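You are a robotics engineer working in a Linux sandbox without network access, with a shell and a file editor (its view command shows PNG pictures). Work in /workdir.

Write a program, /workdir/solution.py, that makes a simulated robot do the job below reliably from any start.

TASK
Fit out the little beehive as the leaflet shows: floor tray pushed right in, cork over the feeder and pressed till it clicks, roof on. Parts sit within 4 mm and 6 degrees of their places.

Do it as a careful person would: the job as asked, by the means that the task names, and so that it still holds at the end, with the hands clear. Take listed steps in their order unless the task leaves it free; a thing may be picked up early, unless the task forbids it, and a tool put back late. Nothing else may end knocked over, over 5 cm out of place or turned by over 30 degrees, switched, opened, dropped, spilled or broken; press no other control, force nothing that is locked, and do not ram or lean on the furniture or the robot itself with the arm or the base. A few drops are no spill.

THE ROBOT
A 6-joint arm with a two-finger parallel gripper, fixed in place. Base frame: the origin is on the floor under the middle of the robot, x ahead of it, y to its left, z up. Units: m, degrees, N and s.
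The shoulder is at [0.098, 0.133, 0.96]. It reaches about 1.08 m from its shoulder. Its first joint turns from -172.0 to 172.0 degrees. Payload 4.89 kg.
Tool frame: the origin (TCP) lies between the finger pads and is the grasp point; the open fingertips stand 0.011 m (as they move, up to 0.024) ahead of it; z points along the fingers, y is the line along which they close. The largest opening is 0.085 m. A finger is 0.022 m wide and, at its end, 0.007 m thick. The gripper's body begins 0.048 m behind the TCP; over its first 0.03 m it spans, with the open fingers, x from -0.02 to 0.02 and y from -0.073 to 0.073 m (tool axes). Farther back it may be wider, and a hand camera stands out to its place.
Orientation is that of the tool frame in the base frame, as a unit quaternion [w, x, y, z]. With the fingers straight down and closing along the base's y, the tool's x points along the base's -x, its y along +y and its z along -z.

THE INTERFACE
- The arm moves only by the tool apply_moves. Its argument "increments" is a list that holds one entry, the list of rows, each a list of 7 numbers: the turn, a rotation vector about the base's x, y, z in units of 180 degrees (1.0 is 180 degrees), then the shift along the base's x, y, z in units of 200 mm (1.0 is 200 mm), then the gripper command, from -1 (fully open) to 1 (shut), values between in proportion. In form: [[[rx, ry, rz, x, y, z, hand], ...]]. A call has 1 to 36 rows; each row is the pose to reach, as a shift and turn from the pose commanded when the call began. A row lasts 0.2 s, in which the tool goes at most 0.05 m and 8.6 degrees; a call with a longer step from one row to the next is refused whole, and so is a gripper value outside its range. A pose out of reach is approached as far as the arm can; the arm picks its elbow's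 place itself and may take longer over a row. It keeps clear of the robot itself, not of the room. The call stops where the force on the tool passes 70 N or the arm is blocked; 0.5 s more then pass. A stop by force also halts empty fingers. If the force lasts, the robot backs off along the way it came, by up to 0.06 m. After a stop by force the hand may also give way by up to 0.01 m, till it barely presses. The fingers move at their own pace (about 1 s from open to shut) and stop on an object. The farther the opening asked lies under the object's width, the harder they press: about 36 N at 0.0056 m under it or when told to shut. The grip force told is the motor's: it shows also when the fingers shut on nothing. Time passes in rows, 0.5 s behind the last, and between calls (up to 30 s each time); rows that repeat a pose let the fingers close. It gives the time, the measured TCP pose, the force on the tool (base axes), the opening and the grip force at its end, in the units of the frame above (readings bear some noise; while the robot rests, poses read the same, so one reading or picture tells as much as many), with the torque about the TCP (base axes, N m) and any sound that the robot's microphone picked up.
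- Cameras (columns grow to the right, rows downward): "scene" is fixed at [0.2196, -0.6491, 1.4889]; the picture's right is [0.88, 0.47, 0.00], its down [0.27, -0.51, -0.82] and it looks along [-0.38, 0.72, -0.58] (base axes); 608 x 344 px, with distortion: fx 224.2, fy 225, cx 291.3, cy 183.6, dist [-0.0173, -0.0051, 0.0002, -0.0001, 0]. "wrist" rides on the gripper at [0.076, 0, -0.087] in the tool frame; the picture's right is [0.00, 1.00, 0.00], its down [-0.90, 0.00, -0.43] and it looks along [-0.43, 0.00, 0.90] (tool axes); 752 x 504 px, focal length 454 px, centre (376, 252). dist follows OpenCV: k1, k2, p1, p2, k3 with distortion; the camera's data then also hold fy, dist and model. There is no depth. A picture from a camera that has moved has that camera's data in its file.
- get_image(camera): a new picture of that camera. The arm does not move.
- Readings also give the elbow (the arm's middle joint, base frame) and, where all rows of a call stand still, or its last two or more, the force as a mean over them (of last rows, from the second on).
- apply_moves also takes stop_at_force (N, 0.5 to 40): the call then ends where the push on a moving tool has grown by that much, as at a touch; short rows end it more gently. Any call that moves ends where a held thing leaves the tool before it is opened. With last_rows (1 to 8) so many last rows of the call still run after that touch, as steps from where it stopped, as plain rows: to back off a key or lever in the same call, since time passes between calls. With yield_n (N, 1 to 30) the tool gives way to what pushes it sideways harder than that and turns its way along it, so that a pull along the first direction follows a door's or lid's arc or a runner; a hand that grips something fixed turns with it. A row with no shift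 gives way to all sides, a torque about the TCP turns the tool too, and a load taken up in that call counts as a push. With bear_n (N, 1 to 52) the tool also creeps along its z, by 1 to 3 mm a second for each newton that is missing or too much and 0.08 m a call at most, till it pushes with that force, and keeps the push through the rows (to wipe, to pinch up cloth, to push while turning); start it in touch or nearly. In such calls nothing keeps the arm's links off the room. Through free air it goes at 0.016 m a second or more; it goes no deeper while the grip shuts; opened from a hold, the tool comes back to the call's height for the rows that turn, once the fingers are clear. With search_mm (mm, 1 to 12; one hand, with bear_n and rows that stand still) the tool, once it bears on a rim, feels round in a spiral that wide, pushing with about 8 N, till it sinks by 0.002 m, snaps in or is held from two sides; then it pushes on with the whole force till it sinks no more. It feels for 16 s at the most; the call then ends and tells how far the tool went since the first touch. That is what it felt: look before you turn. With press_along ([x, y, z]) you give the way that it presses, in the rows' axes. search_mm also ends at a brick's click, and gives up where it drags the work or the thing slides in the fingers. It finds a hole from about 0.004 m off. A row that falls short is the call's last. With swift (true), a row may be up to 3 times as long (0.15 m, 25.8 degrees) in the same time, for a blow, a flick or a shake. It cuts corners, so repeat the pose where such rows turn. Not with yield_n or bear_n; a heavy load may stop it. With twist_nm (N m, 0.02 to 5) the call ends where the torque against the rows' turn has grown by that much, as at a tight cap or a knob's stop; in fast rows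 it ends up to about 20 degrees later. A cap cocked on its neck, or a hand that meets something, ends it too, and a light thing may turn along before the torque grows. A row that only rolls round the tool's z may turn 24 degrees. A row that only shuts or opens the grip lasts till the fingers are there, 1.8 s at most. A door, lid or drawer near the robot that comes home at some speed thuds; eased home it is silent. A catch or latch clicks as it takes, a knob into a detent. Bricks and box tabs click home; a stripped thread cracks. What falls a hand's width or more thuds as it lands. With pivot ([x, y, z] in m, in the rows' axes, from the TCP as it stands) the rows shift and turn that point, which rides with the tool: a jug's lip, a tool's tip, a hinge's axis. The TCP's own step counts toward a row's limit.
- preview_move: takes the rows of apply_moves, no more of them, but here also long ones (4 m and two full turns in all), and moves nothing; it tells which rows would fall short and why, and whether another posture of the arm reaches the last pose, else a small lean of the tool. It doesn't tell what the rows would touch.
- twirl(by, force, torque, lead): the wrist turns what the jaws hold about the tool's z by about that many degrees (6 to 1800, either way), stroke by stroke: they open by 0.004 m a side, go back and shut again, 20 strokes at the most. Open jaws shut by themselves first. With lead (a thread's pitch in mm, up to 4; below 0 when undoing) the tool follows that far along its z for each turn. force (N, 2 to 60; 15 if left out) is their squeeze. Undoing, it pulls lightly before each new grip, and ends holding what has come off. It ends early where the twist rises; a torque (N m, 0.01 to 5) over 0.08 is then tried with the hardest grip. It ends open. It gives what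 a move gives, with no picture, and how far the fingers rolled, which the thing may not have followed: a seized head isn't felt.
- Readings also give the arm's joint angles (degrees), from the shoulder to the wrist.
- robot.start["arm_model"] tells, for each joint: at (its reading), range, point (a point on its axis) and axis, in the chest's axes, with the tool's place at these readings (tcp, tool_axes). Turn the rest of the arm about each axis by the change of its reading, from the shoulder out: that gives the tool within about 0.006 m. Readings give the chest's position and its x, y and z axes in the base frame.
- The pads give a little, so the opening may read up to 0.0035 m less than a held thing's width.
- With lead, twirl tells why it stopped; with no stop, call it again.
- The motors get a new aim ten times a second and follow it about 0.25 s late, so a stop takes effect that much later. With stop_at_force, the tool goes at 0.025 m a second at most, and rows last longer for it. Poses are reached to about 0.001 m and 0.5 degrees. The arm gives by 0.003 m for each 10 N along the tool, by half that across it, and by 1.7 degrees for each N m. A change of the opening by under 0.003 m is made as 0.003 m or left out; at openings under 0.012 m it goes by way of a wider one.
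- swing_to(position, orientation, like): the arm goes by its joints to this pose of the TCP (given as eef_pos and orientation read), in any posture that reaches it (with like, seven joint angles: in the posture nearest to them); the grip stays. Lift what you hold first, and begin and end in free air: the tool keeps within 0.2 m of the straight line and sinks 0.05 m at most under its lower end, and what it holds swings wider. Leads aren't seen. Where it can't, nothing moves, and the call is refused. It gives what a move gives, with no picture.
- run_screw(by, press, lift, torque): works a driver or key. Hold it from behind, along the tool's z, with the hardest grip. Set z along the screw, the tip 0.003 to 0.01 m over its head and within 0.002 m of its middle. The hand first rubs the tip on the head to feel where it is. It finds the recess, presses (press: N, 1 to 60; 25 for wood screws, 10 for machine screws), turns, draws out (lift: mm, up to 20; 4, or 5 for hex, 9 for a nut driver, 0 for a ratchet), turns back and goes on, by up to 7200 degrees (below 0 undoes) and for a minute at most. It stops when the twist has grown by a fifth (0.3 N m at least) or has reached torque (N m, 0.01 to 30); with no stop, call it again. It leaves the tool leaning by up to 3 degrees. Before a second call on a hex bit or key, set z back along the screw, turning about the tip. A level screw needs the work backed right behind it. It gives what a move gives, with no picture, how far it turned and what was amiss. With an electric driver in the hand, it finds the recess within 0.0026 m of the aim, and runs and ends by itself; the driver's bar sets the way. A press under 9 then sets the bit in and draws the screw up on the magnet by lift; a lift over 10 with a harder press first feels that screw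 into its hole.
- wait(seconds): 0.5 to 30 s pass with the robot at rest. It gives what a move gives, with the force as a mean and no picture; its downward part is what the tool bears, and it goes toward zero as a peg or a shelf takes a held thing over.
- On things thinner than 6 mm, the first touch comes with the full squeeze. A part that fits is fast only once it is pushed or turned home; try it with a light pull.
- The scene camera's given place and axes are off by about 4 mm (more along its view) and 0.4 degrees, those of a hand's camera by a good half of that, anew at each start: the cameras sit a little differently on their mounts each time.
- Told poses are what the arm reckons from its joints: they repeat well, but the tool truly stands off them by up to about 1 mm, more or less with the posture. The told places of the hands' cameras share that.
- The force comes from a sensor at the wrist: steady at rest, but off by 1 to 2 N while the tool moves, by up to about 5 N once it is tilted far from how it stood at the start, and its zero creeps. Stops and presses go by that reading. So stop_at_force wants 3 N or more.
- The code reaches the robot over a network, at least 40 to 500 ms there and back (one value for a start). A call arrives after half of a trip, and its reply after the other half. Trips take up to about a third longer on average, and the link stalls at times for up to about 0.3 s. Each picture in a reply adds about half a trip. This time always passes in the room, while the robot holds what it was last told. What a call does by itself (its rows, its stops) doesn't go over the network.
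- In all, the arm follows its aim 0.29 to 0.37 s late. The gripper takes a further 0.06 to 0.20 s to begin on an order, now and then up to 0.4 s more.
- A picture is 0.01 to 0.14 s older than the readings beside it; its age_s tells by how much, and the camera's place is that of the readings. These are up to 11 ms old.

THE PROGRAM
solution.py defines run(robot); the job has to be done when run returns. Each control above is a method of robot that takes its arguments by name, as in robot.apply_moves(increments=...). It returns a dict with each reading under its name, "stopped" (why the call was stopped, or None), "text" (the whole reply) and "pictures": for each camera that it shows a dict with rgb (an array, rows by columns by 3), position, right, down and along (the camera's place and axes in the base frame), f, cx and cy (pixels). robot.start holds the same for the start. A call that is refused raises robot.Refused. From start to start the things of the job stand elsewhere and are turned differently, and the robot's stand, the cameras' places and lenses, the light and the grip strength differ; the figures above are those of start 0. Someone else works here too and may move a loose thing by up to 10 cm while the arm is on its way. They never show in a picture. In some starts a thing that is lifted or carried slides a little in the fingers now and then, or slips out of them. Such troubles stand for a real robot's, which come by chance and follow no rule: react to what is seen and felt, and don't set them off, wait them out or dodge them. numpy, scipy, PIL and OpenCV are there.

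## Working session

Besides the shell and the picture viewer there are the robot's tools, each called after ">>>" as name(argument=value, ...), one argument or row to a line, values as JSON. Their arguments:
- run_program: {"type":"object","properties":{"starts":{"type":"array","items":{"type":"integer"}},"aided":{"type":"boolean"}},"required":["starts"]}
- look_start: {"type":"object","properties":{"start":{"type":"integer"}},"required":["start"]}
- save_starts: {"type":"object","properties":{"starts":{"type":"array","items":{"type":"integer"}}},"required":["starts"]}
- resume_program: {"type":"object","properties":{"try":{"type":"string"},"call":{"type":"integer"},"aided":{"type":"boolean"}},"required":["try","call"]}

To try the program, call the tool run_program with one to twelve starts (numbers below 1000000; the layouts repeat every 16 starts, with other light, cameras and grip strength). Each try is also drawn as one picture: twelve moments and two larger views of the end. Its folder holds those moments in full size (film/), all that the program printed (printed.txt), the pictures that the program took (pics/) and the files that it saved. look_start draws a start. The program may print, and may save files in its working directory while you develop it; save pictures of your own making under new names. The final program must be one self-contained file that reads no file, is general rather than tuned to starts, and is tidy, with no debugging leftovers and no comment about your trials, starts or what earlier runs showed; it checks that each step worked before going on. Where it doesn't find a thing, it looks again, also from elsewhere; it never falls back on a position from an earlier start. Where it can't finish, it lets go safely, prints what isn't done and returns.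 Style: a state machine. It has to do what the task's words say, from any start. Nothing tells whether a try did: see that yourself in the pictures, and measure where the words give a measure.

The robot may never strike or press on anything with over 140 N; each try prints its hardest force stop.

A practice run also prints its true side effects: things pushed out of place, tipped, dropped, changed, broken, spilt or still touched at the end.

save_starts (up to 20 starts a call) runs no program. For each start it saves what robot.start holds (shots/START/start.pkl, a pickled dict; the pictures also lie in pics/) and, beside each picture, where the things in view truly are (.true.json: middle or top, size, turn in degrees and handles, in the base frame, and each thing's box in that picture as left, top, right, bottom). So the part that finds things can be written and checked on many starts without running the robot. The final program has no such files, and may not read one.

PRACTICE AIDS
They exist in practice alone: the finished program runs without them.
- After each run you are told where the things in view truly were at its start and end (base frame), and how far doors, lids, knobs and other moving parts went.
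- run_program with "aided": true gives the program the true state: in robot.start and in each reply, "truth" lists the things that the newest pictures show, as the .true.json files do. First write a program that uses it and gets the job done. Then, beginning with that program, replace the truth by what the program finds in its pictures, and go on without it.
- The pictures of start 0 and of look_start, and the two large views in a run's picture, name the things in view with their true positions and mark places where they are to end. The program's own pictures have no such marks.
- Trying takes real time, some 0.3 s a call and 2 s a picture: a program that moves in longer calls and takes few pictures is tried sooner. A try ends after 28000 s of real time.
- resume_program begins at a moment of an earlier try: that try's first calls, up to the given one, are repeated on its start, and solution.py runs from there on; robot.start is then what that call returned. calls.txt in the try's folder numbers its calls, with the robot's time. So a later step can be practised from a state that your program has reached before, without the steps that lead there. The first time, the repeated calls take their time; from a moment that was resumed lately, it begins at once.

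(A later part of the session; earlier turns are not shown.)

```bash
cd /workdir; ls runs/042_start151/pics | grep png | tr '\n' ' ' | cut -c1-1500; echo; cat dev/p6_things.py
```

```text
000_scene.png 000_wrist.png 002_wrist.png 005_wrist.png 007_wrist.png 010_wrist.png 012_wrist.png 015_wrist.png 017_wrist.png 020_wrist.png 022_wrist.png 025_wrist.png 029_wrist.png 031_wrist.png 037_wrist.png 046_wrist.png 049_wrist.png 052_wrist.png 056_wrist.png 058_wrist.png 063_wrist.png 066_wrist.png 071_wrist.png 077_wrist.png 083_wrist.png 088_wrist.png 090_wrist.png 095_wrist.png 104_wrist.png 106_wrist.png 110_wrist.png 112_wrist.png 116_wrist.png 119_wrist.png 128_wrist.png 133_wrist.png 137_wrist.png 139_wrist.png 143_wrist.png 149_wrist.png 151_wrist.png 153_wrist.png 156_wrist.png 159_wrist.png 161_wrist.png 163_wrist.png 166_wrist.png 168_wrist.png 171_wrist.png 173_wrist.png 178_wrist.png 188_wrist.png 190_wrist.png 192_wrist.png 195_wrist.png 197_wrist.png 200_wrist.png 202_wrist.png 205_wrist.png 207_wrist.png 209_wrist.png 211_wrist.png 213_wrist.png 215_wrist.png 218_wrist.png 220_wrist.png 222_wrist.png 226_wrist.png 228_wrist.png 231_wrist.png 233_wrist.png 236_wrist.png 239_wrist.png 242_wrist.png 244_wrist.png 247_wrist.png 249_wrist.png 253_wrist.png 255_wrist.png 258_wrist.png 260_wrist.png 263_wrist.png 266_wrist.png 269_wrist.png 271_wrist.png 



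# ---------------------------------------------------------------- the things and the ways to hold them

UPRIGHT = np.eye(4)
FACE_DOWN, ON_BACK = resting(GATE, turn(X, 68)), resting(GATE, turn(X, -90))


class Grasp:
    """A way to hold a thing: where the closed fingertips stand (mm), the line of closing, and where the hand is."""

    def __init__(self, tip, closing, body, width, opening, cost=0.0):
        self.width, self.opening, self.cost = width * MM, opening * MM, cost
        self.loosened = min(max(width + 5.5, 15), opening) * MM
        z, y = -unit(body), unit(closing)
        self.pose = self.entry = pose(np.array(tip) * MM - z * tip_ahead(self.width), np.array([np.cross(y, z), y, z]).T)

    def askew(self, axis, degrees):
        """The same grasp, come to at an angle about this axis: the closing fingers turn the thing into line."""
        grasp, tip = copy.copy(self), shift(*move(self.pose, (0, 0, tip_ahead(self.width) - 8 * MM)))
        grasp.entry, grasp.cost = tip @ turn(axis, degrees) @ inv(tip) @ self.pose, self.cost + abs(degrees) / 12
        return grasp

    def held_at(self, T):
        """The like grasp with the hand at the pose T of the thing's frame."""
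        grasp = copy.copy(self)
        grasp.pose = grasp.entry = T
        return grasp

    def moved(self, T, cost=0.0):
        """The like grasp at another place of the thing."""
        grasp = copy.copy(self)
        grasp.pose, grasp.entry, grasp.cost = T @ self.pose, T @ self.entry, self.cost + cost
        return grasp

    def clears_table(self, T):
        """Whether the open hand is clear of the table when the thing has the pose T over it."""
        spheres = hand_spheres(self.opening)
        return (move(T @ self.pose, spheres[:, :3])[:, 2] > spheres[:, 3]).all()


class Lay:
    """A way to lay a thing on the table.

    How it comes to rest, the grasps to use, the poses in which it may be let go, and the lay to follow, if any.
    """

    def __init__(self, shape, rest, grasps, releases=None, then=None):
        centring = shift(*-move(rest, shape.middle)[:2])
        self.rest, self.grasps, self.then = centring @ resting(shape, rest), grasps, then
        self.releases = [centring @ resting(shape, T) for T in releases or [rest]]


def propped(shape, rest, angles):
    """Poses on one edge, from which the shape falls into the pose rest."""
    corners = move(rest, shape.corners)
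    edges = [(shift(*(out * (corners @ out).max())), np.cross(Z, out)) for out in (X, -X, Y, -Y)]
    return [edge @ turn(axis, angle) @ inv(edge) @ resting(shape, rest) for angle in angles for edge, axis in edges]


def from_above(x, y, z, closing, width, opening, leans=(0, 15, 30, 42, 52), cost=0.0, inset=0.0):
    """Grasps down to the height z, upright or leaning, with the camera on either side.

    Leaning fingers are set farther in by the inset, to keep their lower corners over the place.
    """
    side = np.cross(closing, Z)
    return [Grasp((x, y, z + 11 * np.sin(abs(a))) - side * inset * np.sin(a), s * np.array(closing),
                  Z * np.cos(a) + side * np.sin(a), width, opening, cost + abs(a))
            for a in np.radians(sorted({*leans, *(-a for a in leans)})) for s in (1, -1)]


def all_round(z, width, opening, step, leans):
    return [g for a in np.radians(np.arange(0, 180, step))
            for g in from_above(0, 0, z, (np.cos(a), np.sin(a), 0), width, opening, leans, inset=9)]


def edge_grasps(ys, zs, width, opening, depth=14):
    """Grasps across x on the four edges of a slab that spans these ys and zs (mm)."""
    grasps, halves = [], np.array([ys[1] - ys[0], zs[1] - zs[0]]) / 2
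    for quarter in range(4):
        along, out = np.roll(halves, quarter)
        T = at_mm(0, np.mean(ys), np.mean(zs)) @ turn(X, 90 * quarter)
        grasps += [g.moved(T) for y in np.array((-1, -0.5, 0, 0.5, 1)) * (along - 12)
                   for g in from_above(0, y, out - depth, X, width, opening, (0, 22, 45, 62), 0.5 + abs(y) / 80, 9)]
    return grasps


def frame_lug_grasps():
    """Grasps on the ends of a frame's top bar, from one of its faces."""
    grasps = [Grasp((11 * np.sin(abs(a)) - 7, 48.5 + 11 * np.cos(a) - 20 * min(np.sin(a), 0), 96), s * Z,
                    X * np.cos(a) + Y * np.sin(a), 8, 21, 1 + abs(a)) for a in np.radians((0, 20, 35, 50, -12)) for s in (1, -1)]
    grasps += [g.askew(Y, a) for g in grasps for a in (-20, 20)]
    upturned = shift(z=0.096) @ turn(X, 180) @ shift(z=-0.096)
    return [g.moved(A @ B) for g in grasps for A in (UPRIGHT, turn(Z, 180)) for B in (UPRIGHT, upturned)]


def lug_grasps():
    """Grasps on the gate's lug, with the hand leaning from the gate's top toward its front."""
    return [Grasp((0, -16 + 2.5 * np.sin(a), 59), s * X, Z * np.cos(a) - Y * np.sin(a), 10, 30, abs(a - 0.7))
            for a in np.radians((22, 30, 36, 42, 48, 55)) for s in (1, -1)]


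def sheet_grasps():
    """Grasps on the excluder's top, best a little off its middle so that both its upper corners are in sight."""
    grasps = [g for y in (-7, 7, -21, 21, -36, 36) for g in from_above(0, y, 95, X, 4, 20)]
    return [g.moved(UPRIGHT, abs(move(inv(g.pose), (0, 0, 0.095))[0] - 0.007) / 0.03) for g in grasps]


def corner_grasps():
    """Grasps on the excluder's corners, the upper ones first."""
    return [g.moved(at_mm(0, 0, 55.5) @ turn(X, a), abs(a)) for a in (45, -45, 135, -135) for g in from_above(0, 0, 52, X, 4, 20, (0,))]


def with_skews(grasps, angles):
    """These grasps, and the same come to with the hand tipped toward one finger; a thick bar stays askew in them."""
    skews = [g.askew(g.pose[:3, 0], s * a) for a in angles for s in (1, -1) for g in grasps if g.cost < 1.4]
    return grasps + [g.held_at(g.entry) if g.width > 9 * MM else g for g in skews]


@functools.cache
def bar_grasps():
    """Grasps across a frame's top bar; the less deep they go, the less they may be askew."""
    return [grasp for z, skews in ((87, (14, 28)), (90.5, (14, 22)), (94, (12,))) for grasp in with_skews(
        [g for y in (0, -24, 24) for g in from_above(0, y, z, X, 18, 29, (0, 15, 30, 42), (z - 87) / 40 + abs(y) / 30)], skews)]


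def side_grasps():
    """Grasps on the gate's two sides, from its back."""
    bodies = [Y * np.cos(a) + Z * np.sin(a) for a in np.radians(np.r_[-36:12:4, 12:81:8])]
    return [Grasp((0, -1.5, z) - 9 * body, s * X, body, 60, opening, 0.02 * abs(58 - z) + (80 - opening) / 20)
            for body in bodies for s in (1, -1) for z in (58, 46, 66) for opening in (80, 70)]


def end_grasps():
    """Grasps on the gate's two ends: square to its plate, or level when it lies face down."""
    bodies = [Y * np.cos(a) + X * np.sin(a) for a in np.radians(np.arange(-70, 71, 10))]
    square = [Grasp((x, -1.5, 36) - 8 * body, s * Z, body, 72, 85, 1 + abs(x) / 40)
              for body in bodies for s in (1, -1) for x in (-16, -8, 0, 8, 16)]
    middle = move(FACE_DOWN, GATE.corners)[:, 1].min() / MM + 38
    level = [g for x in (0, -6, 6) for g in from_above(x, middle, 1.3, Y, 76, 85, (0, 15, 22, 28, 32, 36, 42), 1.5 + abs(x) / 30)]
    return square + [g.moved(inv(FACE_DOWN)) for g in level]


def skewed_grasps():
    """Grasps on the gate's sides, for when it lies face down and the hand can't come square to it."""
    return [g.askew(FACE_DOWN[2, :3], a) for g in side_grasps() if g.opening > 0.075 for a in (-24, -16, -8, 8, 16, 24)]


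@functools.cache
def lays_of(shape):
    """The ways to lay a thing anew when it lies so that none of its grasps can be had, the most direct first."""
    if shape is GATE:
        plate = [g.moved(at_mm(0, -1.5, 0) @ turn(Z, 90)) for g in edge_grasps(both(30), (0, 72), 3, 18)]
        lug = [g.moved(at_mm(0, 0, 63) @ turn(X, 90)) for g in from_above(0, 0, 6, X, 10, 26, inset=9)]
        anyhow = with_skews(lug + plate, (20,)) + side_grasps() + end_grasps()
        back = Lay(GATE, ON_BACK, side_grasps(), [shift(y=-6 * MM) @ turn(X, -a) for a in (32, 24, 17)])
        return [back, Lay(GATE, FACE_DOWN, side_grasps() + skewed_grasps() + end_grasps(), [turn(X, a) for a in (69, 77, 85)], back),
                Lay(GATE, ON_BACK, anyhow, propped(GATE, ON_BACK, (15, 35, 55))),
                Lay(GATE, FACE_DOWN, anyhow, propped(GATE, turn(X, 90), (35, 55)), back)]
    if shape is FRAME:
        anyhow = with_skews(edge_grasps(both(47), (0, 100), 17, 33), (14, 28)) + frame_lug_grasps()
        standing = Lay(FRAME, UPRIGHT, anyhow)
        return [standing, Lay(FRAME, turn(Y, 90), anyhow, [turn(Y, 90)] + propped(FRAME, turn(Y, 90), (35, 55)), standing)]
    if shape is FEEDER:
        across = edge_grasps(both(54.5), (0, 104), 55, 76, 24) + from_above(0, 0, 84, Y, 8, 32, inset=13)
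        standing = Lay(FEEDER, UPRIGHT, across)
        return [standing, Lay(FEEDER, turn(X, 90), across, then=standing)]
    if shape is CORK:
        rim = [g.moved(shift(z=0.013) @ turn(g.pose[:3, 1], 90) @ shift(z=-0.013)) for g in all_round(5, 40, 62, 15, (0, 20))]
        upturned = [g.moved(shift(z=0.019) @ turn(X, 180)) for g in all_round(1.5, 40, 62, 15, (0, 20, 35, 44))]
        faces = [Grasp((*spoke * 8, 9.5), s * Z, (*spoke, 0), 19, 32, 1) for spoke in circle(0, 0, 1, 24) for s in (1, -1)]
        across = all_round(3, 40, 62, 15, (0, 20, 35, 48)) + rim + upturned + with_skews(faces, (20,))
        standing = Lay(CORK, UPRIGHT, across, [turn(X, a) for a in (0, 20, 40, 55)])
        return [standing, Lay(CORK, turn(X, 90), across, then=standing)]
    if shape is EXCLUDER:
        rim = [grasp for opening, depth, skews in ((22, 17, (14, 28)), (16, 12, (14, 28)))
               for grasp in with_skews(edge_grasps(both(55.5), (0, 111), 4, opening, depth), skews)]
        return [Lay(EXCLUDER, turn(X, a), rim) for a in (0, 90, -90, 180)]
    if shape is BOARD:
        return [Lay(BOARD, UPRIGHT, all_round(7.5, 22, 44, 22.5, (0, 15, 30, 45)))]
    if shape is TRAY:
        return [Lay(TRAY, UPRIGHT, [g for y in (0, -25, 25) for g in from_above(-101.5, y, 5.5, X, 7, 26, cost=abs(y) / 30)])]
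    if shape is ROOF:
        return [Lay(ROOF, UPRIGHT, [g for x in (0, -30, 30) for g in from_above(x, 0, 61, Y, 20, 42, cost=abs(x) / 20)])]
    return []


class Thing:
    """A thing of the job: what it looks like, how it may lie and be held, and where it is."""

    def __init__(self, name, shape, blot, grasps=(), rests=(UPRIGHT,), alike=1, play=(1, 6, 1)):
        self.name, self.shape, self.blot, self.grasps, self.rests = name, shape, blot, grasps, rests
        self.play = np.array([5, 0.6, 5, *play])
        self.turns = [turn(Z, 360 * i / alike) for i in range(alike)]
        self.centre = blot.middle if shape in (GATE, CORK, BOARD) else shape.middle
        self.pose = self.holder = self.seat = None
        self.lost, self.haunts, self.missed, self.lays = False, [], [], lays_of(shape)

    @property
    def body(self):
        return self.shape, self.pose

    @property
    def middle(self):
        return move(self.pose, self.shape.middle)

    def flips(self):
        """Quarter and half turns after which the thing takes up much the same room."""
        size = self.shape.high - self.shape.low
        turns = [R for R in Rotation.create_group("O").as_matrix() if np.allclose(np.abs(R @ size), size, rtol=0.25)]
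        return self.distinct(shift(*self.centre) @ pose(R=R) @ shift(*-self.centre) for R in turns)

    def telltales(self):
        """Which edge points tell the flips apart, by standing out where one of them has nothing."""
        return np.max([self.shape.depth(move(flip, self.shape.points)) for flip in self.flips], 0) > 6 * MM

    def has_missed(self, grasp):
        """Whether the fingers have already shut in vain with about this grasp."""
        return any(np.all(np.less(apart(grasp.entry, T), (0.012, 20))) for T in self.missed)

    def distinct(self, poses):
        """The poses, without those in which the thing would look the same as in an earlier one."""
        kept, marks = [], np.c_[self.centre + 0.035 * np.eye(3), np.ones(3)].T
        for T in poses:
            if not kept or np.abs((np.array(kept)[:, None] - T @ np.array(self.turns)) @ marks).max((2, 3)).min() > 0.012:
                kept.append(T)
        return kept


def outline_of(*solids):
    return [Solid(np.vstack([s.corners for s in solids]) / MM)]


def kit():
    """The things of the job, in the order in which they are easiest to find."""
    gate_rests = [FACE_DOWN, ON_BACK, resting(GATE, turn(X, 90)), shift(z=6 * MM)]
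    gate_rests += [resting(GATE, turn(X, 84) @ turn(Z, a)) for a in (-50, -28, 28, 50)]
    things = [
        Thing("hive", HIVE, Blot("yellow", [box(both(122), both(68), (FLOOR, RIM))], 18),
              [g for y in both(62) for g in from_above(0, y, 110, Y, 12, 40, (0, 15))]),
        Thing("roof", ROOF, Blot("red", outline_of(*ROOF.solids[:2]), 20),
              [g for x in (0, -20, 20) for g in from_above(x, 0, 61, Y, 20, 42, cost=abs(x) / 20)], alike=2),
        Thing("crown board", BOARD, Blot("wood", BOARD.solids[:1], 18),
              [g for closing, cost in ((X, 0), (Y, 0.6)) for g in from_above(0, 0, 7.5, closing, 22, 44, (0, 15, 30), cost)], play=(1, 6, 6)),
        Thing("floor tray", TRAY, Blot("white", outline_of(*TRAY.solids), 18),
              from_above(-101.5, 0, 5.5, X, 7, 26, (0, 15, 30)), play=(0.1, 6, 0.3)),
        Thing("feeder", FEEDER, Blot("green", outline_of(*FEEDER.solids), 14),
              from_above(0, 0, 82, Y, 8, 32, (0, 15)), alike=2),
        Thing("rack", RACK, None),
        Thing("gate", GATE, Blot("blue", [box(both(30), (-3, 0), (0, 72))], 10), lug_grasps(), gate_rests),
        Thing("gate holder", STAND, Blot("cork", outline_of(*STAND.solids), 10), alike=2),
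        Thing("cork", CORK, Blot("cork", [prism(circle(0, 0, 20, 12), 2, (7, 19))], 8),
              all_round(8.5, 40, 62, 15, (0, 15, 25, 32, 40)), alike=12),
        Thing("excluder", EXCLUDER, None, with_skews(sheet_grasps(), (14, 28)), alike=2)]
    things += [Thing(f"frame {i + 1}", FRAME, None, bar_grasps(), alike=2) for i in range(4)]
    return {thing.name: thing for thing in things}
```

```bash
cd /workdir; cat dev/p8_skills.py
```

```text
# ---------------------------------------------------------------- looking, taking and setting down

class Trouble(Exception):
    """Something didn't go as it should; the step may be tried again."""


STANDOFF, SPAN = 0.09, 0.04
SNUG = np.array([0.5, 5, 2]) * MM
SURVEY = ([(b, 1.0, 0.58, 55) for b in (-14, 12, 38, 64)] + [(b, 0.6, 0.5, 74) for b in (72, 46, 20, -6)]
          + [(b, 0.42, 0.42, 86) for b in (15, 55)])
SECOND_SURVEY = [(b, 0.85, 0.48, 72) for b in (-28, -3, 22, 47, 72)] + [(b, 0.48, 0.45, 85) for b in (60, 25, -10)]


class Hand:
    """The robot's skills: it looks at things, takes them, carries them and lets them go."""

    def __init__(self, robot):
        self.arm = Arm(robot)
        self.scene = Scene(self.arm.kinematics)
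        self.view = None
        self.held = self.hold = self.taken = self.grasp = self.origin = self.source = None

    def load(self, sag=0):
        """Points of the tool frame that stand for what is held, and for how far it may sag if it is held off its middle."""
        if self.held is None:
            return None
        shape, tip = self.held.shape, shift(z=0.015)
        lever = abs(np.cross(move(inv(tip) @ self.hold, shape.middle), self.arm.aim[2, :3])[1])
        angles = np.linspace(-sag, sag, 5) if sag and lever > 0.04 and shape in (FRAME, FEEDER) else [0]
        return np.vstack([move(tip @ turn(Y, angle) @ inv(tip) @ self.hold, shape.cage) for angle in angles])

    def in_sight(self, tool, *but):
        """The bodies that may hide others, with the one in the hand at this pose of the tool."""
        carried = [] if self.held in (None, *but) else [(self.held.shape, tool @ self.hold)]
        return self.scene.bodies(self.held, *but) + carried

    # moving

    def go(self, way, **options):
        """Follows a way that should be free."""
        stopped = self.arm.follow(way, **options)
        self.check_hold()
        if stopped:
            raise Trouble(f"the arm was stopped: {stopped}")

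    def feel(self, target, speed, force=4.0):
        """Goes slowly toward a pose; tells whether something was in the way."""
        stopped = self.arm.follow([target], speed=speed, spin=10, stop_at_force=force)
        self.check_hold()
        return bool(stopped)

    def check_hold(self):
        if self.held is not None and self.arm.opening < max(0.6 * self.grasp.width - MM, 0.8 * MM):
            thing, self.held = self.held, None
            thing.pose, thing.lost = self.scene.fallen(thing, self.arm.tool @ self.hold), True
            raise Trouble(f"the {thing.name} slipped out of the fingers")

    def travel(self, target):
        """Goes to a pose by a way round the things, with as much room to spare as there is."""
        if not self.arm.kinematics.reaches([self.arm.aim], at_ease=False):
            self.lift(0.0)
        bodies = self.scene.bodies(self.held)
        roomy = ((0.05, 6, 0), (0.025, 50, 0)) if self.held is None else ((0.02, 50, 36), (0.02, 50, 12))
        for margin, count, sag in (*roomy, (0.01, 100, 0), (0.004, 100, 0)):
            way = self.scene.route(self.arm.aim, target, self.arm.opening, bodies, self.load(sag), margin, count)
            if way is not None:
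                return self.go(way, speed=0.2 if self.held is None else 0.14)
        raise Trouble("there is no free way")

    def lift(self, height):
        self.go([self.scene.raised(self.arm.aim, self.arm.aim[2, 3] + height)], speed=0.05)

    # looking

    def look(self):
        self.view = self.arm.picture()
        return self.view

    def sweep(self, stations):
        """Pictures from high above the table, toward points given by their bearing and range from the robot."""
        kinematics, views = self.arm.kinematics, []
        for bearing, reach, distance, pitch in stations:
            target = viewing(move(planar(*kinematics.shoulder[:2], bearing), (reach, 0, 0)), distance, bearing, pitch)
            if self.scene.table is None:
                self.go(kinematics.links(np.linspace(*kinematics.joints([self.arm.aim, target]), 30))[-1])
            else:
                self.travel(target)
            self.arm.open_to(WIDEST)
            views.append(self.look())
        return views

    def views_of(self, thing, distance, count=1):
        """Pictures from where much of the thing shows, the later ones from other sides."""
        bodies, options, views = self.scene.bodies(), [], []
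        now = self.arm.kinematics.joints(self.arm.aim)[0]
        for heading, pitch, extra in itertools.product(range(0, 360, 30), (85, 65, 50, 38), (0, 0.08)):
            T = viewing(thing.middle, distance + extra, heading, pitch)
            if self.scene.room([T], WIDEST, bodies).min() > 0.025:
                shown = 0 if thing.lost else len(self.view.seen_from(T).visible(*thing.body, self.in_sight(T, thing)))
                effort = np.abs(self.arm.kinematics.joints(T)[0] - now).max() / 700 + 2 * extra + abs(pitch - 65) / 150
                options.append(((shown + 1) * (1 - effort), T))
        while options and len(views) < count:
            T = max(options, key=lambda o: o[0])[1]
            options = [o for o in options if apart(o[1], T)[1] > 70]
            self.travel(T)
            self.arm.open_to(WIDEST)
            views.append(self.look())
        return views

    def refit(self, thing, views, start=None, sigmas=None):
        """Follows the thing's pose in new pictures; tells whether it is still about where it was."""
        T = thing.pose if start is None else start
        if sigmas is None and abs(T[2, 3] - TABLE) < 2.5 * MM and tilt_of(T) < 2:
            T, sigmas = levelled(T), (8, 8, 0.3, 0.03, 0.03, 5)
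        elif sigmas is None and thing.holder is not None:
            T, sigmas = planar(*T[:2, 3], yaw_of(T), T[2, 3]), (3, 5, 1, 0.1, 2, 2)
        pivot = UPRIGHT if sigmas else inv(T) @ shift(*move(T, thing.centre))
        sigmas = sigmas or (5, 5, 5 if len(views) > 1 or thing.shape is GATE else 0.15, 3, 3, 3)
        T, match, count = search(views, thing.shape, T, sigmas, self.in_sight(self.arm.tool, thing), pivot)
        note("refit", thing, T, match, count)
        if match < 0.36 + 0.22 * np.exp(-count / 300) or count < 20:
            return False
        self.scene.place(thing, T)
        return True

    def spot(self, thing, views, near):
        """Tries to make out a thing in these pictures: in its holder, where it has been or was bound, or elsewhere."""
        if thing.holder is not None:
            if (self.refit(thing.holder, views) or self.spot(thing.holder, views, near)) and self.refit(thing, views):
                return True
            thing.holder = None
        for other in self.scene.things.values():
            if other is not thing and other.pose is not None and other.holder is None and not other.lost:
                if sum(view.pixels(other.middle)[2] for view in views) > 1 and not self.refit(other, views) and not other.grasps:
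                    T = self.scene.seek(other, views, other.middle)
                    self.scene.place(other, other.pose if T is None else T)
        guesses = [self.scene.seek(thing, views, near)] if self.scene.looks(thing)[1] is not None else []
        T = self.scene.seek_anyhow(thing, views, near, guesses + thing.haunts) if thing.grasps else guesses[0]
        if T is not None:
            self.scene.place(thing, T)
        return T is not None

    def find(self, thing):
        """Looks for a thing that isn't where it was: round its last place, then all over the table; then from close by."""
        near, thing.lost = thing.middle, True
        views = self.views_of(thing, 0.38, 4)
        if not (self.spot(thing, views, near)
                or any(self.spot(thing, self.sweep(stations), None) for stations in (SURVEY, SECOND_SURVEY))):
            raise Trouble(f"the {thing.name} isn't to be seen")
        thing.haunts = [thing.pose]
        if not self.spot(thing, views + self.views_of(thing, 0.17 + thing.shape.radius, 3), thing.middle):
            thing.lost = True
            raise Trouble(f"the {thing.name} can't be made out")
        note("found", thing, thing.pose)

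    def verify(self, thing, views):
        """Makes sure of a thing's pose; tells whether these pictures were enough."""
        if thing.holder is not None:
            self.refit(thing.holder, views)
        if self.refit(thing, views):
            return True
        self.find(thing)
        return False

    def check_load(self):
        """Measures in a new picture how the thing sits in the fingers; far from the planned grasp, that is a new grasp.

        It has likeliest stayed as it was or slid down; any other change needs better proof.
        """
        thing, view = self.held, self.look()
        down = turn(Y, np.degrees(np.arctan2(-view.tool[2, 0], -view.tool[2, 2])))
        pivot, was = inv(self.hold) @ shift(z=0.015) @ down, view.tool @ self.taken
        best, score, points = search([view], thing.shape, was, thing.play * (0.06, 1, 0.06, 1, 0.03, 1), (), pivot, 2)
        proven = thing.shape is EXCLUDER and np.prod(edge_match([view], EXCLUDER, best, among=EXCLUDER_ENDS)) > 34
        note("hold", thing, best, score, points, inv(pivot) @ inv(was) @ best @ pivot)
        guesses = [(0.2, 1, self.hold @ pivot @ shift(z=0.005) @ inv(pivot)), (1, 1, self.hold), (1, 1, inv(self.grasp.pose)),
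                   (2.5, 2.5, self.hold), (2.5, 2.5, None), (5, 5, self.hold), (1, 1, None)]
        for across, along, start in [] if proven else guesses:
            start = best if start is None else view.tool @ start
            T, match, count = search([view], thing.shape, start, thing.play * (across, 1, along, 1, across, 1), (), pivot)
            off = inv(pivot) @ inv(was) @ T @ pivot
            oddness = (abs(off[0, 3]) + max(-off[2, 3], 0)) / MM + apart(off, UPRIGHT)[1]
            merit = match * min(count / max(points, 1), 1) ** 0.8 - 0.04 - 0.04 * np.log1p(oddness / 2)
            if merit > score and count > 20:
                note("slid", thing, match, count, off)
                best, score, self.taken = T, merit, inv(view.tool) @ T
            if score > 0.62 and across >= 1:
                break
        self.hold = inv(view.tool) @ best
        if np.any(np.greater(apart(inv(self.hold), self.grasp.pose), (7 * MM, 9))):
            self.grasp = self.grasp.held_at(inv(self.hold))

    # taking and setting down

    def way_in(self, T, grasp, bodies):
        """How the open hand can come to this grasp of a thing at T: from what offset, with what room; or None."""
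        at = T @ grasp.entry
        if (self.arm.kinematics.reaches([at]) and (self.scene.room([at], grasp.opening, bodies) > SNUG).all()
                and self.scene.room([at], grasp.width + 2 * MM, bodies[:-1])[0] > 0):
            along = -at[:3, 2]
            over = self.scene.raised(at, at[2, 3] + 0.07)[:3, 3] - at[:3, 3]
            for back in (STANDOFF * along, (STANDOFF * along + over) / 2, over):
                room = self.scene.room(straight(shift(*back) @ at, at), grasp.opening, bodies)
                if (room > SNUG).all() and abs(back @ at[:3, 1]) < 0.03:
                    return back, room
        return None

    def choose(self, thing, T, grasps, usable=bool):
        """The best grasp that the thing allows at the pose T and for which usable is true, and the offset to come from."""
        bodies = self.scene.bodies(thing, *self.scene.contents(thing)) + [(thing.shape, T)]
        joints = self.arm.kinematics.joints([self.arm.aim] + [T @ g.entry for g in grasps])
        costs = [g.cost for g in grasps] + np.maximum(1 - joints[1:, 2] / 30, 0) / 2 + np.abs(joints[1:] - np.nan_to_num(joints[0])).max(1) / 900
        best, choice = np.inf, None
        for i in np.argsort(costs):
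            if costs[i] < best and not thing.has_missed(grasps[i]) and (way := self.way_in(T, grasps[i], bodies)) is not None:
                cost = costs[i] + max(0.0, 1 - way[1][1] / 0.02) / 2
                if cost < best and usable(grasps[i]):
                    best, choice = cost, (grasps[i], way[0])
        return choice

    def pick(self, thing, grasps, usable):
        """Lifts the thing with a grasp for which usable is true; tells False if there is none."""
        if thing.lost:
            self.find(thing)
        for _ in range(5):
            choice, before = self.choose(thing, thing.pose, grasps, usable), thing.pose
            if choice is None:
                return False
            grasp, back = choice
            note("grasp", thing, grasp.pose, grasp.cost, back)
            self.travel(shift(*back) @ thing.pose @ grasp.entry)
            self.arm.open_to(grasp.opening)
            if self.verify(thing, [self.look()]) and np.all(np.less(apart(before @ grasp.pose, thing.pose @ grasp.pose), (6 * MM, 6))):
                self.close_on(thing, grasp, back)
                self.draw_out()
                return True
        raise Trouble(f"the {thing.name} doesn't stay where it is seen")

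    def close_on(self, thing, grasp, back):
        at = thing.pose @ grasp.entry
        near = shift(*(0.032 * unit(back))) @ at
        self.go([near], speed=0.1)
        self.arm.settle(near, [(0, 0, 0.03)], 0.7 * MM, (1, 1, 1))
        _, match, count = search([self.look()], *thing.body, (1.5,) * 6, self.scene.bodies(thing), keep=0)
        note("near", match, count)
        if (match > 0.4 or count < 20) and (not self.feel(at, 0.02, 6) or apart(self.arm.tool, at)[0] < 2.5 * MM):
            self.origin, self.source = thing.pose, thing.holder
            if self.shut(thing, grasp):
                return
            thing.missed += [grasp.entry] * (grasp.cost > 1)
        thing.lost = True
        self.go([shift(*back) @ at], speed=0.1)
        raise Trouble(f"the fingers missed the {thing.name}")

    def shut(self, thing, grasp):
        """Closes the fingers; tells whether they hold the thing, and opens them again if not."""
        self.arm.open_to(0.0)
        note("grip", thing, self.arm.opening, self.arm.reply["gripper_force"], self.arm.force)
        if max(grasp.width - 4.5 * MM, 0.8 * MM) < self.arm.opening < grasp.width + (5 + apart(grasp.entry, grasp.pose)[1] / 3) * MM:
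            self.held, self.grasp = thing, grasp
            self.hold = self.taken = inv(self.arm.tool) @ thing.pose
            thing.holder, thing.haunts, thing.missed = None, [thing.pose], []
            return True
        self.arm.open_to(grasp.opening)
        return False

    def draw_out(self):
        """Lifts what is held until it is clear of all else, by the way that grazes least, and looks at the hold."""
        start, bodies, options = self.arm.aim, self.scene.bodies(self.held, *self.scene.contents(self.held)), []
        lengths = np.arange(0, 0.2, 0.005)[:, None]
        slants = [unit((x, y, z)) for z in (2, 0.7) for x, y in circle(0, 0, 1, 8)]
        for direction, upright in itertools.product([Z, -start[:3, 2], *slants], (0.025, 0)):
            offsets = np.minimum(lengths, upright) * Z + np.maximum(lengths - upright, 0) * direction
            way = np.array([shift(*offset) @ start for offset in offsets])
            room = self.scene.clearances(way, self.arm.opening, bodies, self.load())
            end = np.argmax((room[:, 2] > 0.015) & (offsets[:, 2] > 0.024) | (lengths[:, 0] == lengths.max()))
            if self.arm.kinematics.reaches(way[:end + 1], at_ease=False):
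                grazing = np.maximum(np.minimum(room[0], 0) - room[:end + 1], 0).sum()
                options.append((lengths[end, 0] + 10 * grazing + 0.02 * (upright == 0) + 0.05 * (direction[2] < 0.99), way[:end + 1]))
        way = min(options, key=lambda o: o[0], default=(0, [self.scene.raised(start, start[2, 3] + 0.03)]))[1]
        note("draw out", inv(shift(*start[:3, 3])) @ shift(*way[-1][:3, 3]))
        self.go(way, speed=0.025, stop_at_force=25)
        self.check_load()

    def release(self, opening):
        """Lets go, and draws the fingers back."""
        thing, self.held = self.held, None
        self.scene.place(thing, self.arm.tool @ self.hold)
        self.arm.open_to(opening)
        self.go([self.arm.aim @ shift(z=-0.03), self.scene.raised(self.arm.aim @ shift(z=-STANDOFF), 0)], speed=0.08)
        thing.haunts = [thing.pose]

    def can_leave(self, thing, grasp, T):
        """Whether the thing, held so, can be set down at the pose T."""
        at = T @ grasp.pose
        way = [shift(z=0.03) @ at, shift(z=1.5 * MM) @ at, at @ shift(z=-0.04), at @ shift(z=-STANDOFF)]
        bodies = self.scene.bodies(thing, *self.scene.contents(thing))
        return bool((self.scene.room(way, grasp.opening, bodies) > SNUG + (0, 6 * MM, 0)).all())

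    def set_down(self, T):
        """Brings what is held down on the table at the pose T."""
        self.travel(shift(z=0.012) @ T @ inv(self.hold))
        self.feel(shift(z=-4 * MM) @ T @ inv(self.hold), 0.008)

    def put_back(self):
        """Returns what is held to where it was taken from, trying to both sides if it catches on the way down."""
        thing, tool = self.held, self.origin @ inv(self.hold)
        self.travel(shift(z=0.03) @ tool)
        for aside in (0, 1.6, -1.6, 3.2, -3.2, 4.8, -4.8, 6.4, -6.4, 0):
            above = shift(z=0.03) @ tool @ at_mm(0, aside, 0)
            self.go([above], speed=0.04)
            self.arm.settle(above, move(self.hold, thing.shape.middle[None]), 0.5 * MM)
            self.feel(shift(z=-0.04) @ above, 0.008)
            if self.arm.tool[2, 3] < tool[2, 3] + 0.012:
                break
        self.release(self.grasp.opening)
        thing.holder, thing.lost = self.source, True

    def free_spots(self, thing, goal):
        """Poses on the table for a thing on its way to a goal, the roomiest and handiest first."""
        points, room = self.scene.free_cells(0.03, self.scene.bodies(thing), 0.055)
        reach, to_thing, to_goal = (np.linalg.norm((points - p)[:, :2], axis=1)
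                                    for p in (self.arm.kinematics.shoulder, thing.middle, goal))
        cost = 0.5 * np.abs(reach - 0.62) + 0.3 * (to_thing + to_goal) - 4 * np.minimum(room, thing.shape.radius + 0.04)
        chosen = []
        for point in points[np.argsort(cost)]:
            if all(np.linalg.norm(point - c) > 0.07 for c in chosen):
                chosen.append(point)
        near = [thing.middle[:2] + offset for radius in (0.05, 0.1, 0.16) for offset in circle(0, 0, radius, 10)]
        return [planar(*point[:2], yaw) for point in chosen[:16] + near for yaw in range(0, 360, 30)]

    def landings(self, thing, wanted):
        """For each lay of the thing, a function that tells for a grasp where to let go and where the thing will rest.

        It is to rest where one of the wanted grasps can be had, or one for the lay to follow; a poor grasp takes it
        no farther than need be.
        """
        spots, others = np.array(self.free_spots(thing, self.scene.things["hive"].middle)), self.scene.bodies(thing)
        way, reach = (np.linalg.norm(spots[:, :2, 3] - p[:2], axis=1) for p in (thing.middle, self.arm.kinematics.shoulder))
        nearest = np.argsort(way + 2 * np.maximum(reach - 0.88, 0), kind="stable")

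        @functools.cache
        def serving(lay):
            return list(itertools.islice((g for g in sorted(lay.grasps, key=lambda g: g.cost) if landing(lay, g)), 60))

        @functools.cache
        def free(lay, i):
            return self.scene.is_free(thing.shape, spots[i] @ lay.rest, others)

        @functools.cache
        def suits(lay, i):
            return self.choose(thing, spots[i] @ lay.rest, wanted if lay.then is None else serving(lay.then))

        @functools.cache
        def landing(lay, grasp):
            for T in (T @ alike for T in lay.releases for alike in thing.turns):
                if grasp.clears_table(T):
                    within = ~np.isnan(self.arm.kinematics.joints(spots @ T @ grasp.pose, True)[:, 0])
                    for i in nearest if grasp.cost > 0.6 else range(len(spots)):
                        if within[i] and free(lay, i) and self.can_leave(thing, grasp, spots[i] @ T) and suits(lay, i):
                            return spots[i] @ T, spots[i] @ lay.rest
            return None

        return [(lay, functools.partial(landing, lay)) for lay in thing.lays]

    def lay_anew(self, thing, wanted):
        """Lays the thing down so that one of the wanted grasps can be had, or else in a way that is a step toward that."""
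        landings = self.landings(thing, wanted)
        if self.held is None and not any(self.pick(thing, lay.grasps, landing) for lay, landing in landings):
            return self.drag(thing, lambda T: self.choose(thing, T, wanted) or any(self.choose(thing, T, lay.grasps, f) for lay, f in landings))
        T, after = next(filter(None, (landing(self.grasp) for _, landing in landings)), (None, None))
        if T is None:
            raise Trouble(f"the {thing.name} can't be laid down as it is held")
        note("lay", thing, T, after)
        self.set_down(T)
        self.release(min(self.grasp.opening + 15 * MM, WIDEST))
        thing.pose, thing.haunts = after, [after]
        self.verify(thing, self.views_of(thing, 0.2 + thing.shape.radius, 2))

    def drag(self, thing, handy):
        """Presses two fingertips on a thing that lies about flat, and slides it to a pose for which handy is true."""
        T, middle, bodies = thing.pose, thing.middle, self.scene.bodies(thing)
        axis = np.abs(T[2, :3]).argmax()
        normal = T[:3, axis] * np.sign(T[2, axis])
        top = middle + normal * (thing.shape.high - thing.shape.middle)[axis]
        flat = shift(z=TABLE) @ resting(thing.shape, shift(*middle) @ twist(np.r_[0, 0, 0, np.cross(normal, Z)]) @ shift(*-middle) @ T)
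        presses = [shift(*top) @ shift(z=11 * MM * np.sin(np.radians(abs(lean)))) @ pointing(heading, lean) @ shift(z=-tip_ahead(SPAN))
                   for lean in (0, 15, -15, 30, -30, 45) for heading in range(0, 360, 20)]
        presses = [P for P in presses if normal[2] > 0.75 and abs(P[:3, 1] @ normal) < 0.12
                   and (self.scene.room(straight(shift(z=0.06) @ P, P), SPAN, bodies) > SNUG).all()]
        moves = itertools.product((0.04, 0.07, 0.11, 0.16, 0.23), circle(0, 0, 1, 16), (0, 30, -30, 60, -60, 100, -100))
        for length, direction, angle in sorted(moves, key=lambda m: m[0] + abs(m[2]) / 900):
            steps = np.array([shift(*(middle[:2] + t * length * direction)) @ turn(Z, t ** 2 * angle) @ shift(*-middle[:2])
                              for t in np.linspace(0, 1, int(length / 0.008) + 4)])
            gaps = self.scene.gaps(np.array([move(M @ T, thing.shape.cage) for M in steps]), bodies, table=False).min(1)
            if presses and gaps.min() > min(gaps[0], 0) - 2 * MM and self.scene.is_free(thing.shape, steps[-1] @ flat, bodies):
                P = next((P for P in presses if (self.scene.room(steps @ P, SPAN, bodies) > SNUG).all()), None)
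                if P is not None and handy(steps[-1] @ flat):
                    break
        else:
            raise Trouble(f"the {thing.name} can't be taken")
        note("drag", thing, length, direction, angle, P)
        self.travel(shift(z=0.06) @ P)
        self.arm.open_to(SPAN)
        self.go([shift(z=0.008) @ P], speed=0.05)
        self.feel(shift(z=-0.012) @ P, 0.008, 3)
        self.arm.follow(steps @ self.arm.aim, speed=0.008 if normal[2] < 0.99 else 0.02, spin=12, bear_n=5, press_along=[0, 0, -1])
        note("dragged", self.arm.force, self.arm.tool)
        self.arm.aim = self.arm.tool
        self.lift(0.06)
        thing.pose = steps[-1] @ flat
        thing.haunts = [thing.pose]
        self.verify(thing, self.views_of(thing, 0.2 + thing.shape.radius, 2))

    def standing(self, sheet, grasp):
        """Where the excluder, held so, can stand on one of its edges, and the grasp nearest to its top to be had there; or None."""
        others, spots = self.scene.bodies(sheet), self.free_spots(sheet, self.scene.things["hive"].middle)
        goals = sorted(sheet.grasps, key=lambda g: g.cost)[:2] + corner_grasps()
        for goal, lay in itertools.product((g for g in goals if g.pose[0, 1] * grasp.pose[0, 1] > 0), sheet.lays):
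            way = np.array([shift(z=0.03) @ lay.rest @ grasp.pose, *(lay.rest @ straight(grasp.pose, goal.pose))])
            for spot in spots if way[:, 2, 2].max() < -0.4 else []:
                if (self.scene.is_free(sheet.shape, spot @ lay.rest, others)
                        and (self.scene.room(spot @ way, goal.opening, others) > SNUG + 6 * MM).all()):
                    return spot @ lay.rest, goal
        return None

    def grip_anew(self, sheet):
        """Stands the excluder on the table, where it levels itself between the loosened fingers, and moves them toward its top."""
        if self.held is None and not self.pick(sheet, sheet.lays[0].grasps, functools.partial(self.standing, sheet)):
            raise Trouble(f"the {sheet.name} can't be taken")
        T, goal = self.standing(sheet, self.grasp) or (None, None)
        if T is None:
            raise Trouble(f"the {sheet.name} can't be stood up as it is held")
        note("lay", sheet, T, goal.pose)
        self.travel(shift(z=0.025) @ T @ inv(self.hold))
        self.feel(shift(z=-0.02) @ T @ inv(self.hold), 0.008, 10)
        self.held, sheet.pose, sheet.lost = None, T, True
        self.arm.open_to(0.013)
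        self.go([T @ goal.pose], speed=0.02, spin=15)
        if not self.shut(sheet, goal):
            raise Trouble(f"the {sheet.name} has fallen over")
        self.scene.place(sheet, search([self.look()], EXCLUDER, T, (0.5, 6, 0.2, 0.03, 0.5, 0.5))[0] if tilt_of(T) < 1 else T)
        self.hold = self.taken = inv(self.arm.tool) @ sheet.pose
        self.source = self.scene.things["rack"]
        self.origin = self.source.pose @ at_mm(RACK_SHEET, 0, 8)
        self.draw_out()

    def take(self, thing, usable):
        """Gets the thing into the hand with a grasp for which usable is true, laying it anew first as often as it takes.

        The excluder shows only edge on, too little to go by once it has shifted in the fingers.
        """
        for _ in range(6):
            holding = self.held is thing or self.pick(thing, thing.grasps, usable)
            if holding and usable(self.grasp) and (thing.shape is not EXCLUDER or self.grasp in thing.grasps):
                return
            if thing.shape is EXCLUDER:
                self.grip_anew(thing)
            else:
                self.lay_anew(thing, list(itertools.islice(filter(usable, sorted(thing.grasps, key=lambda g: g.cost)), 30)))
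        raise Trouble(f"the {thing.name} doesn't come to lie so that it can be taken")
```

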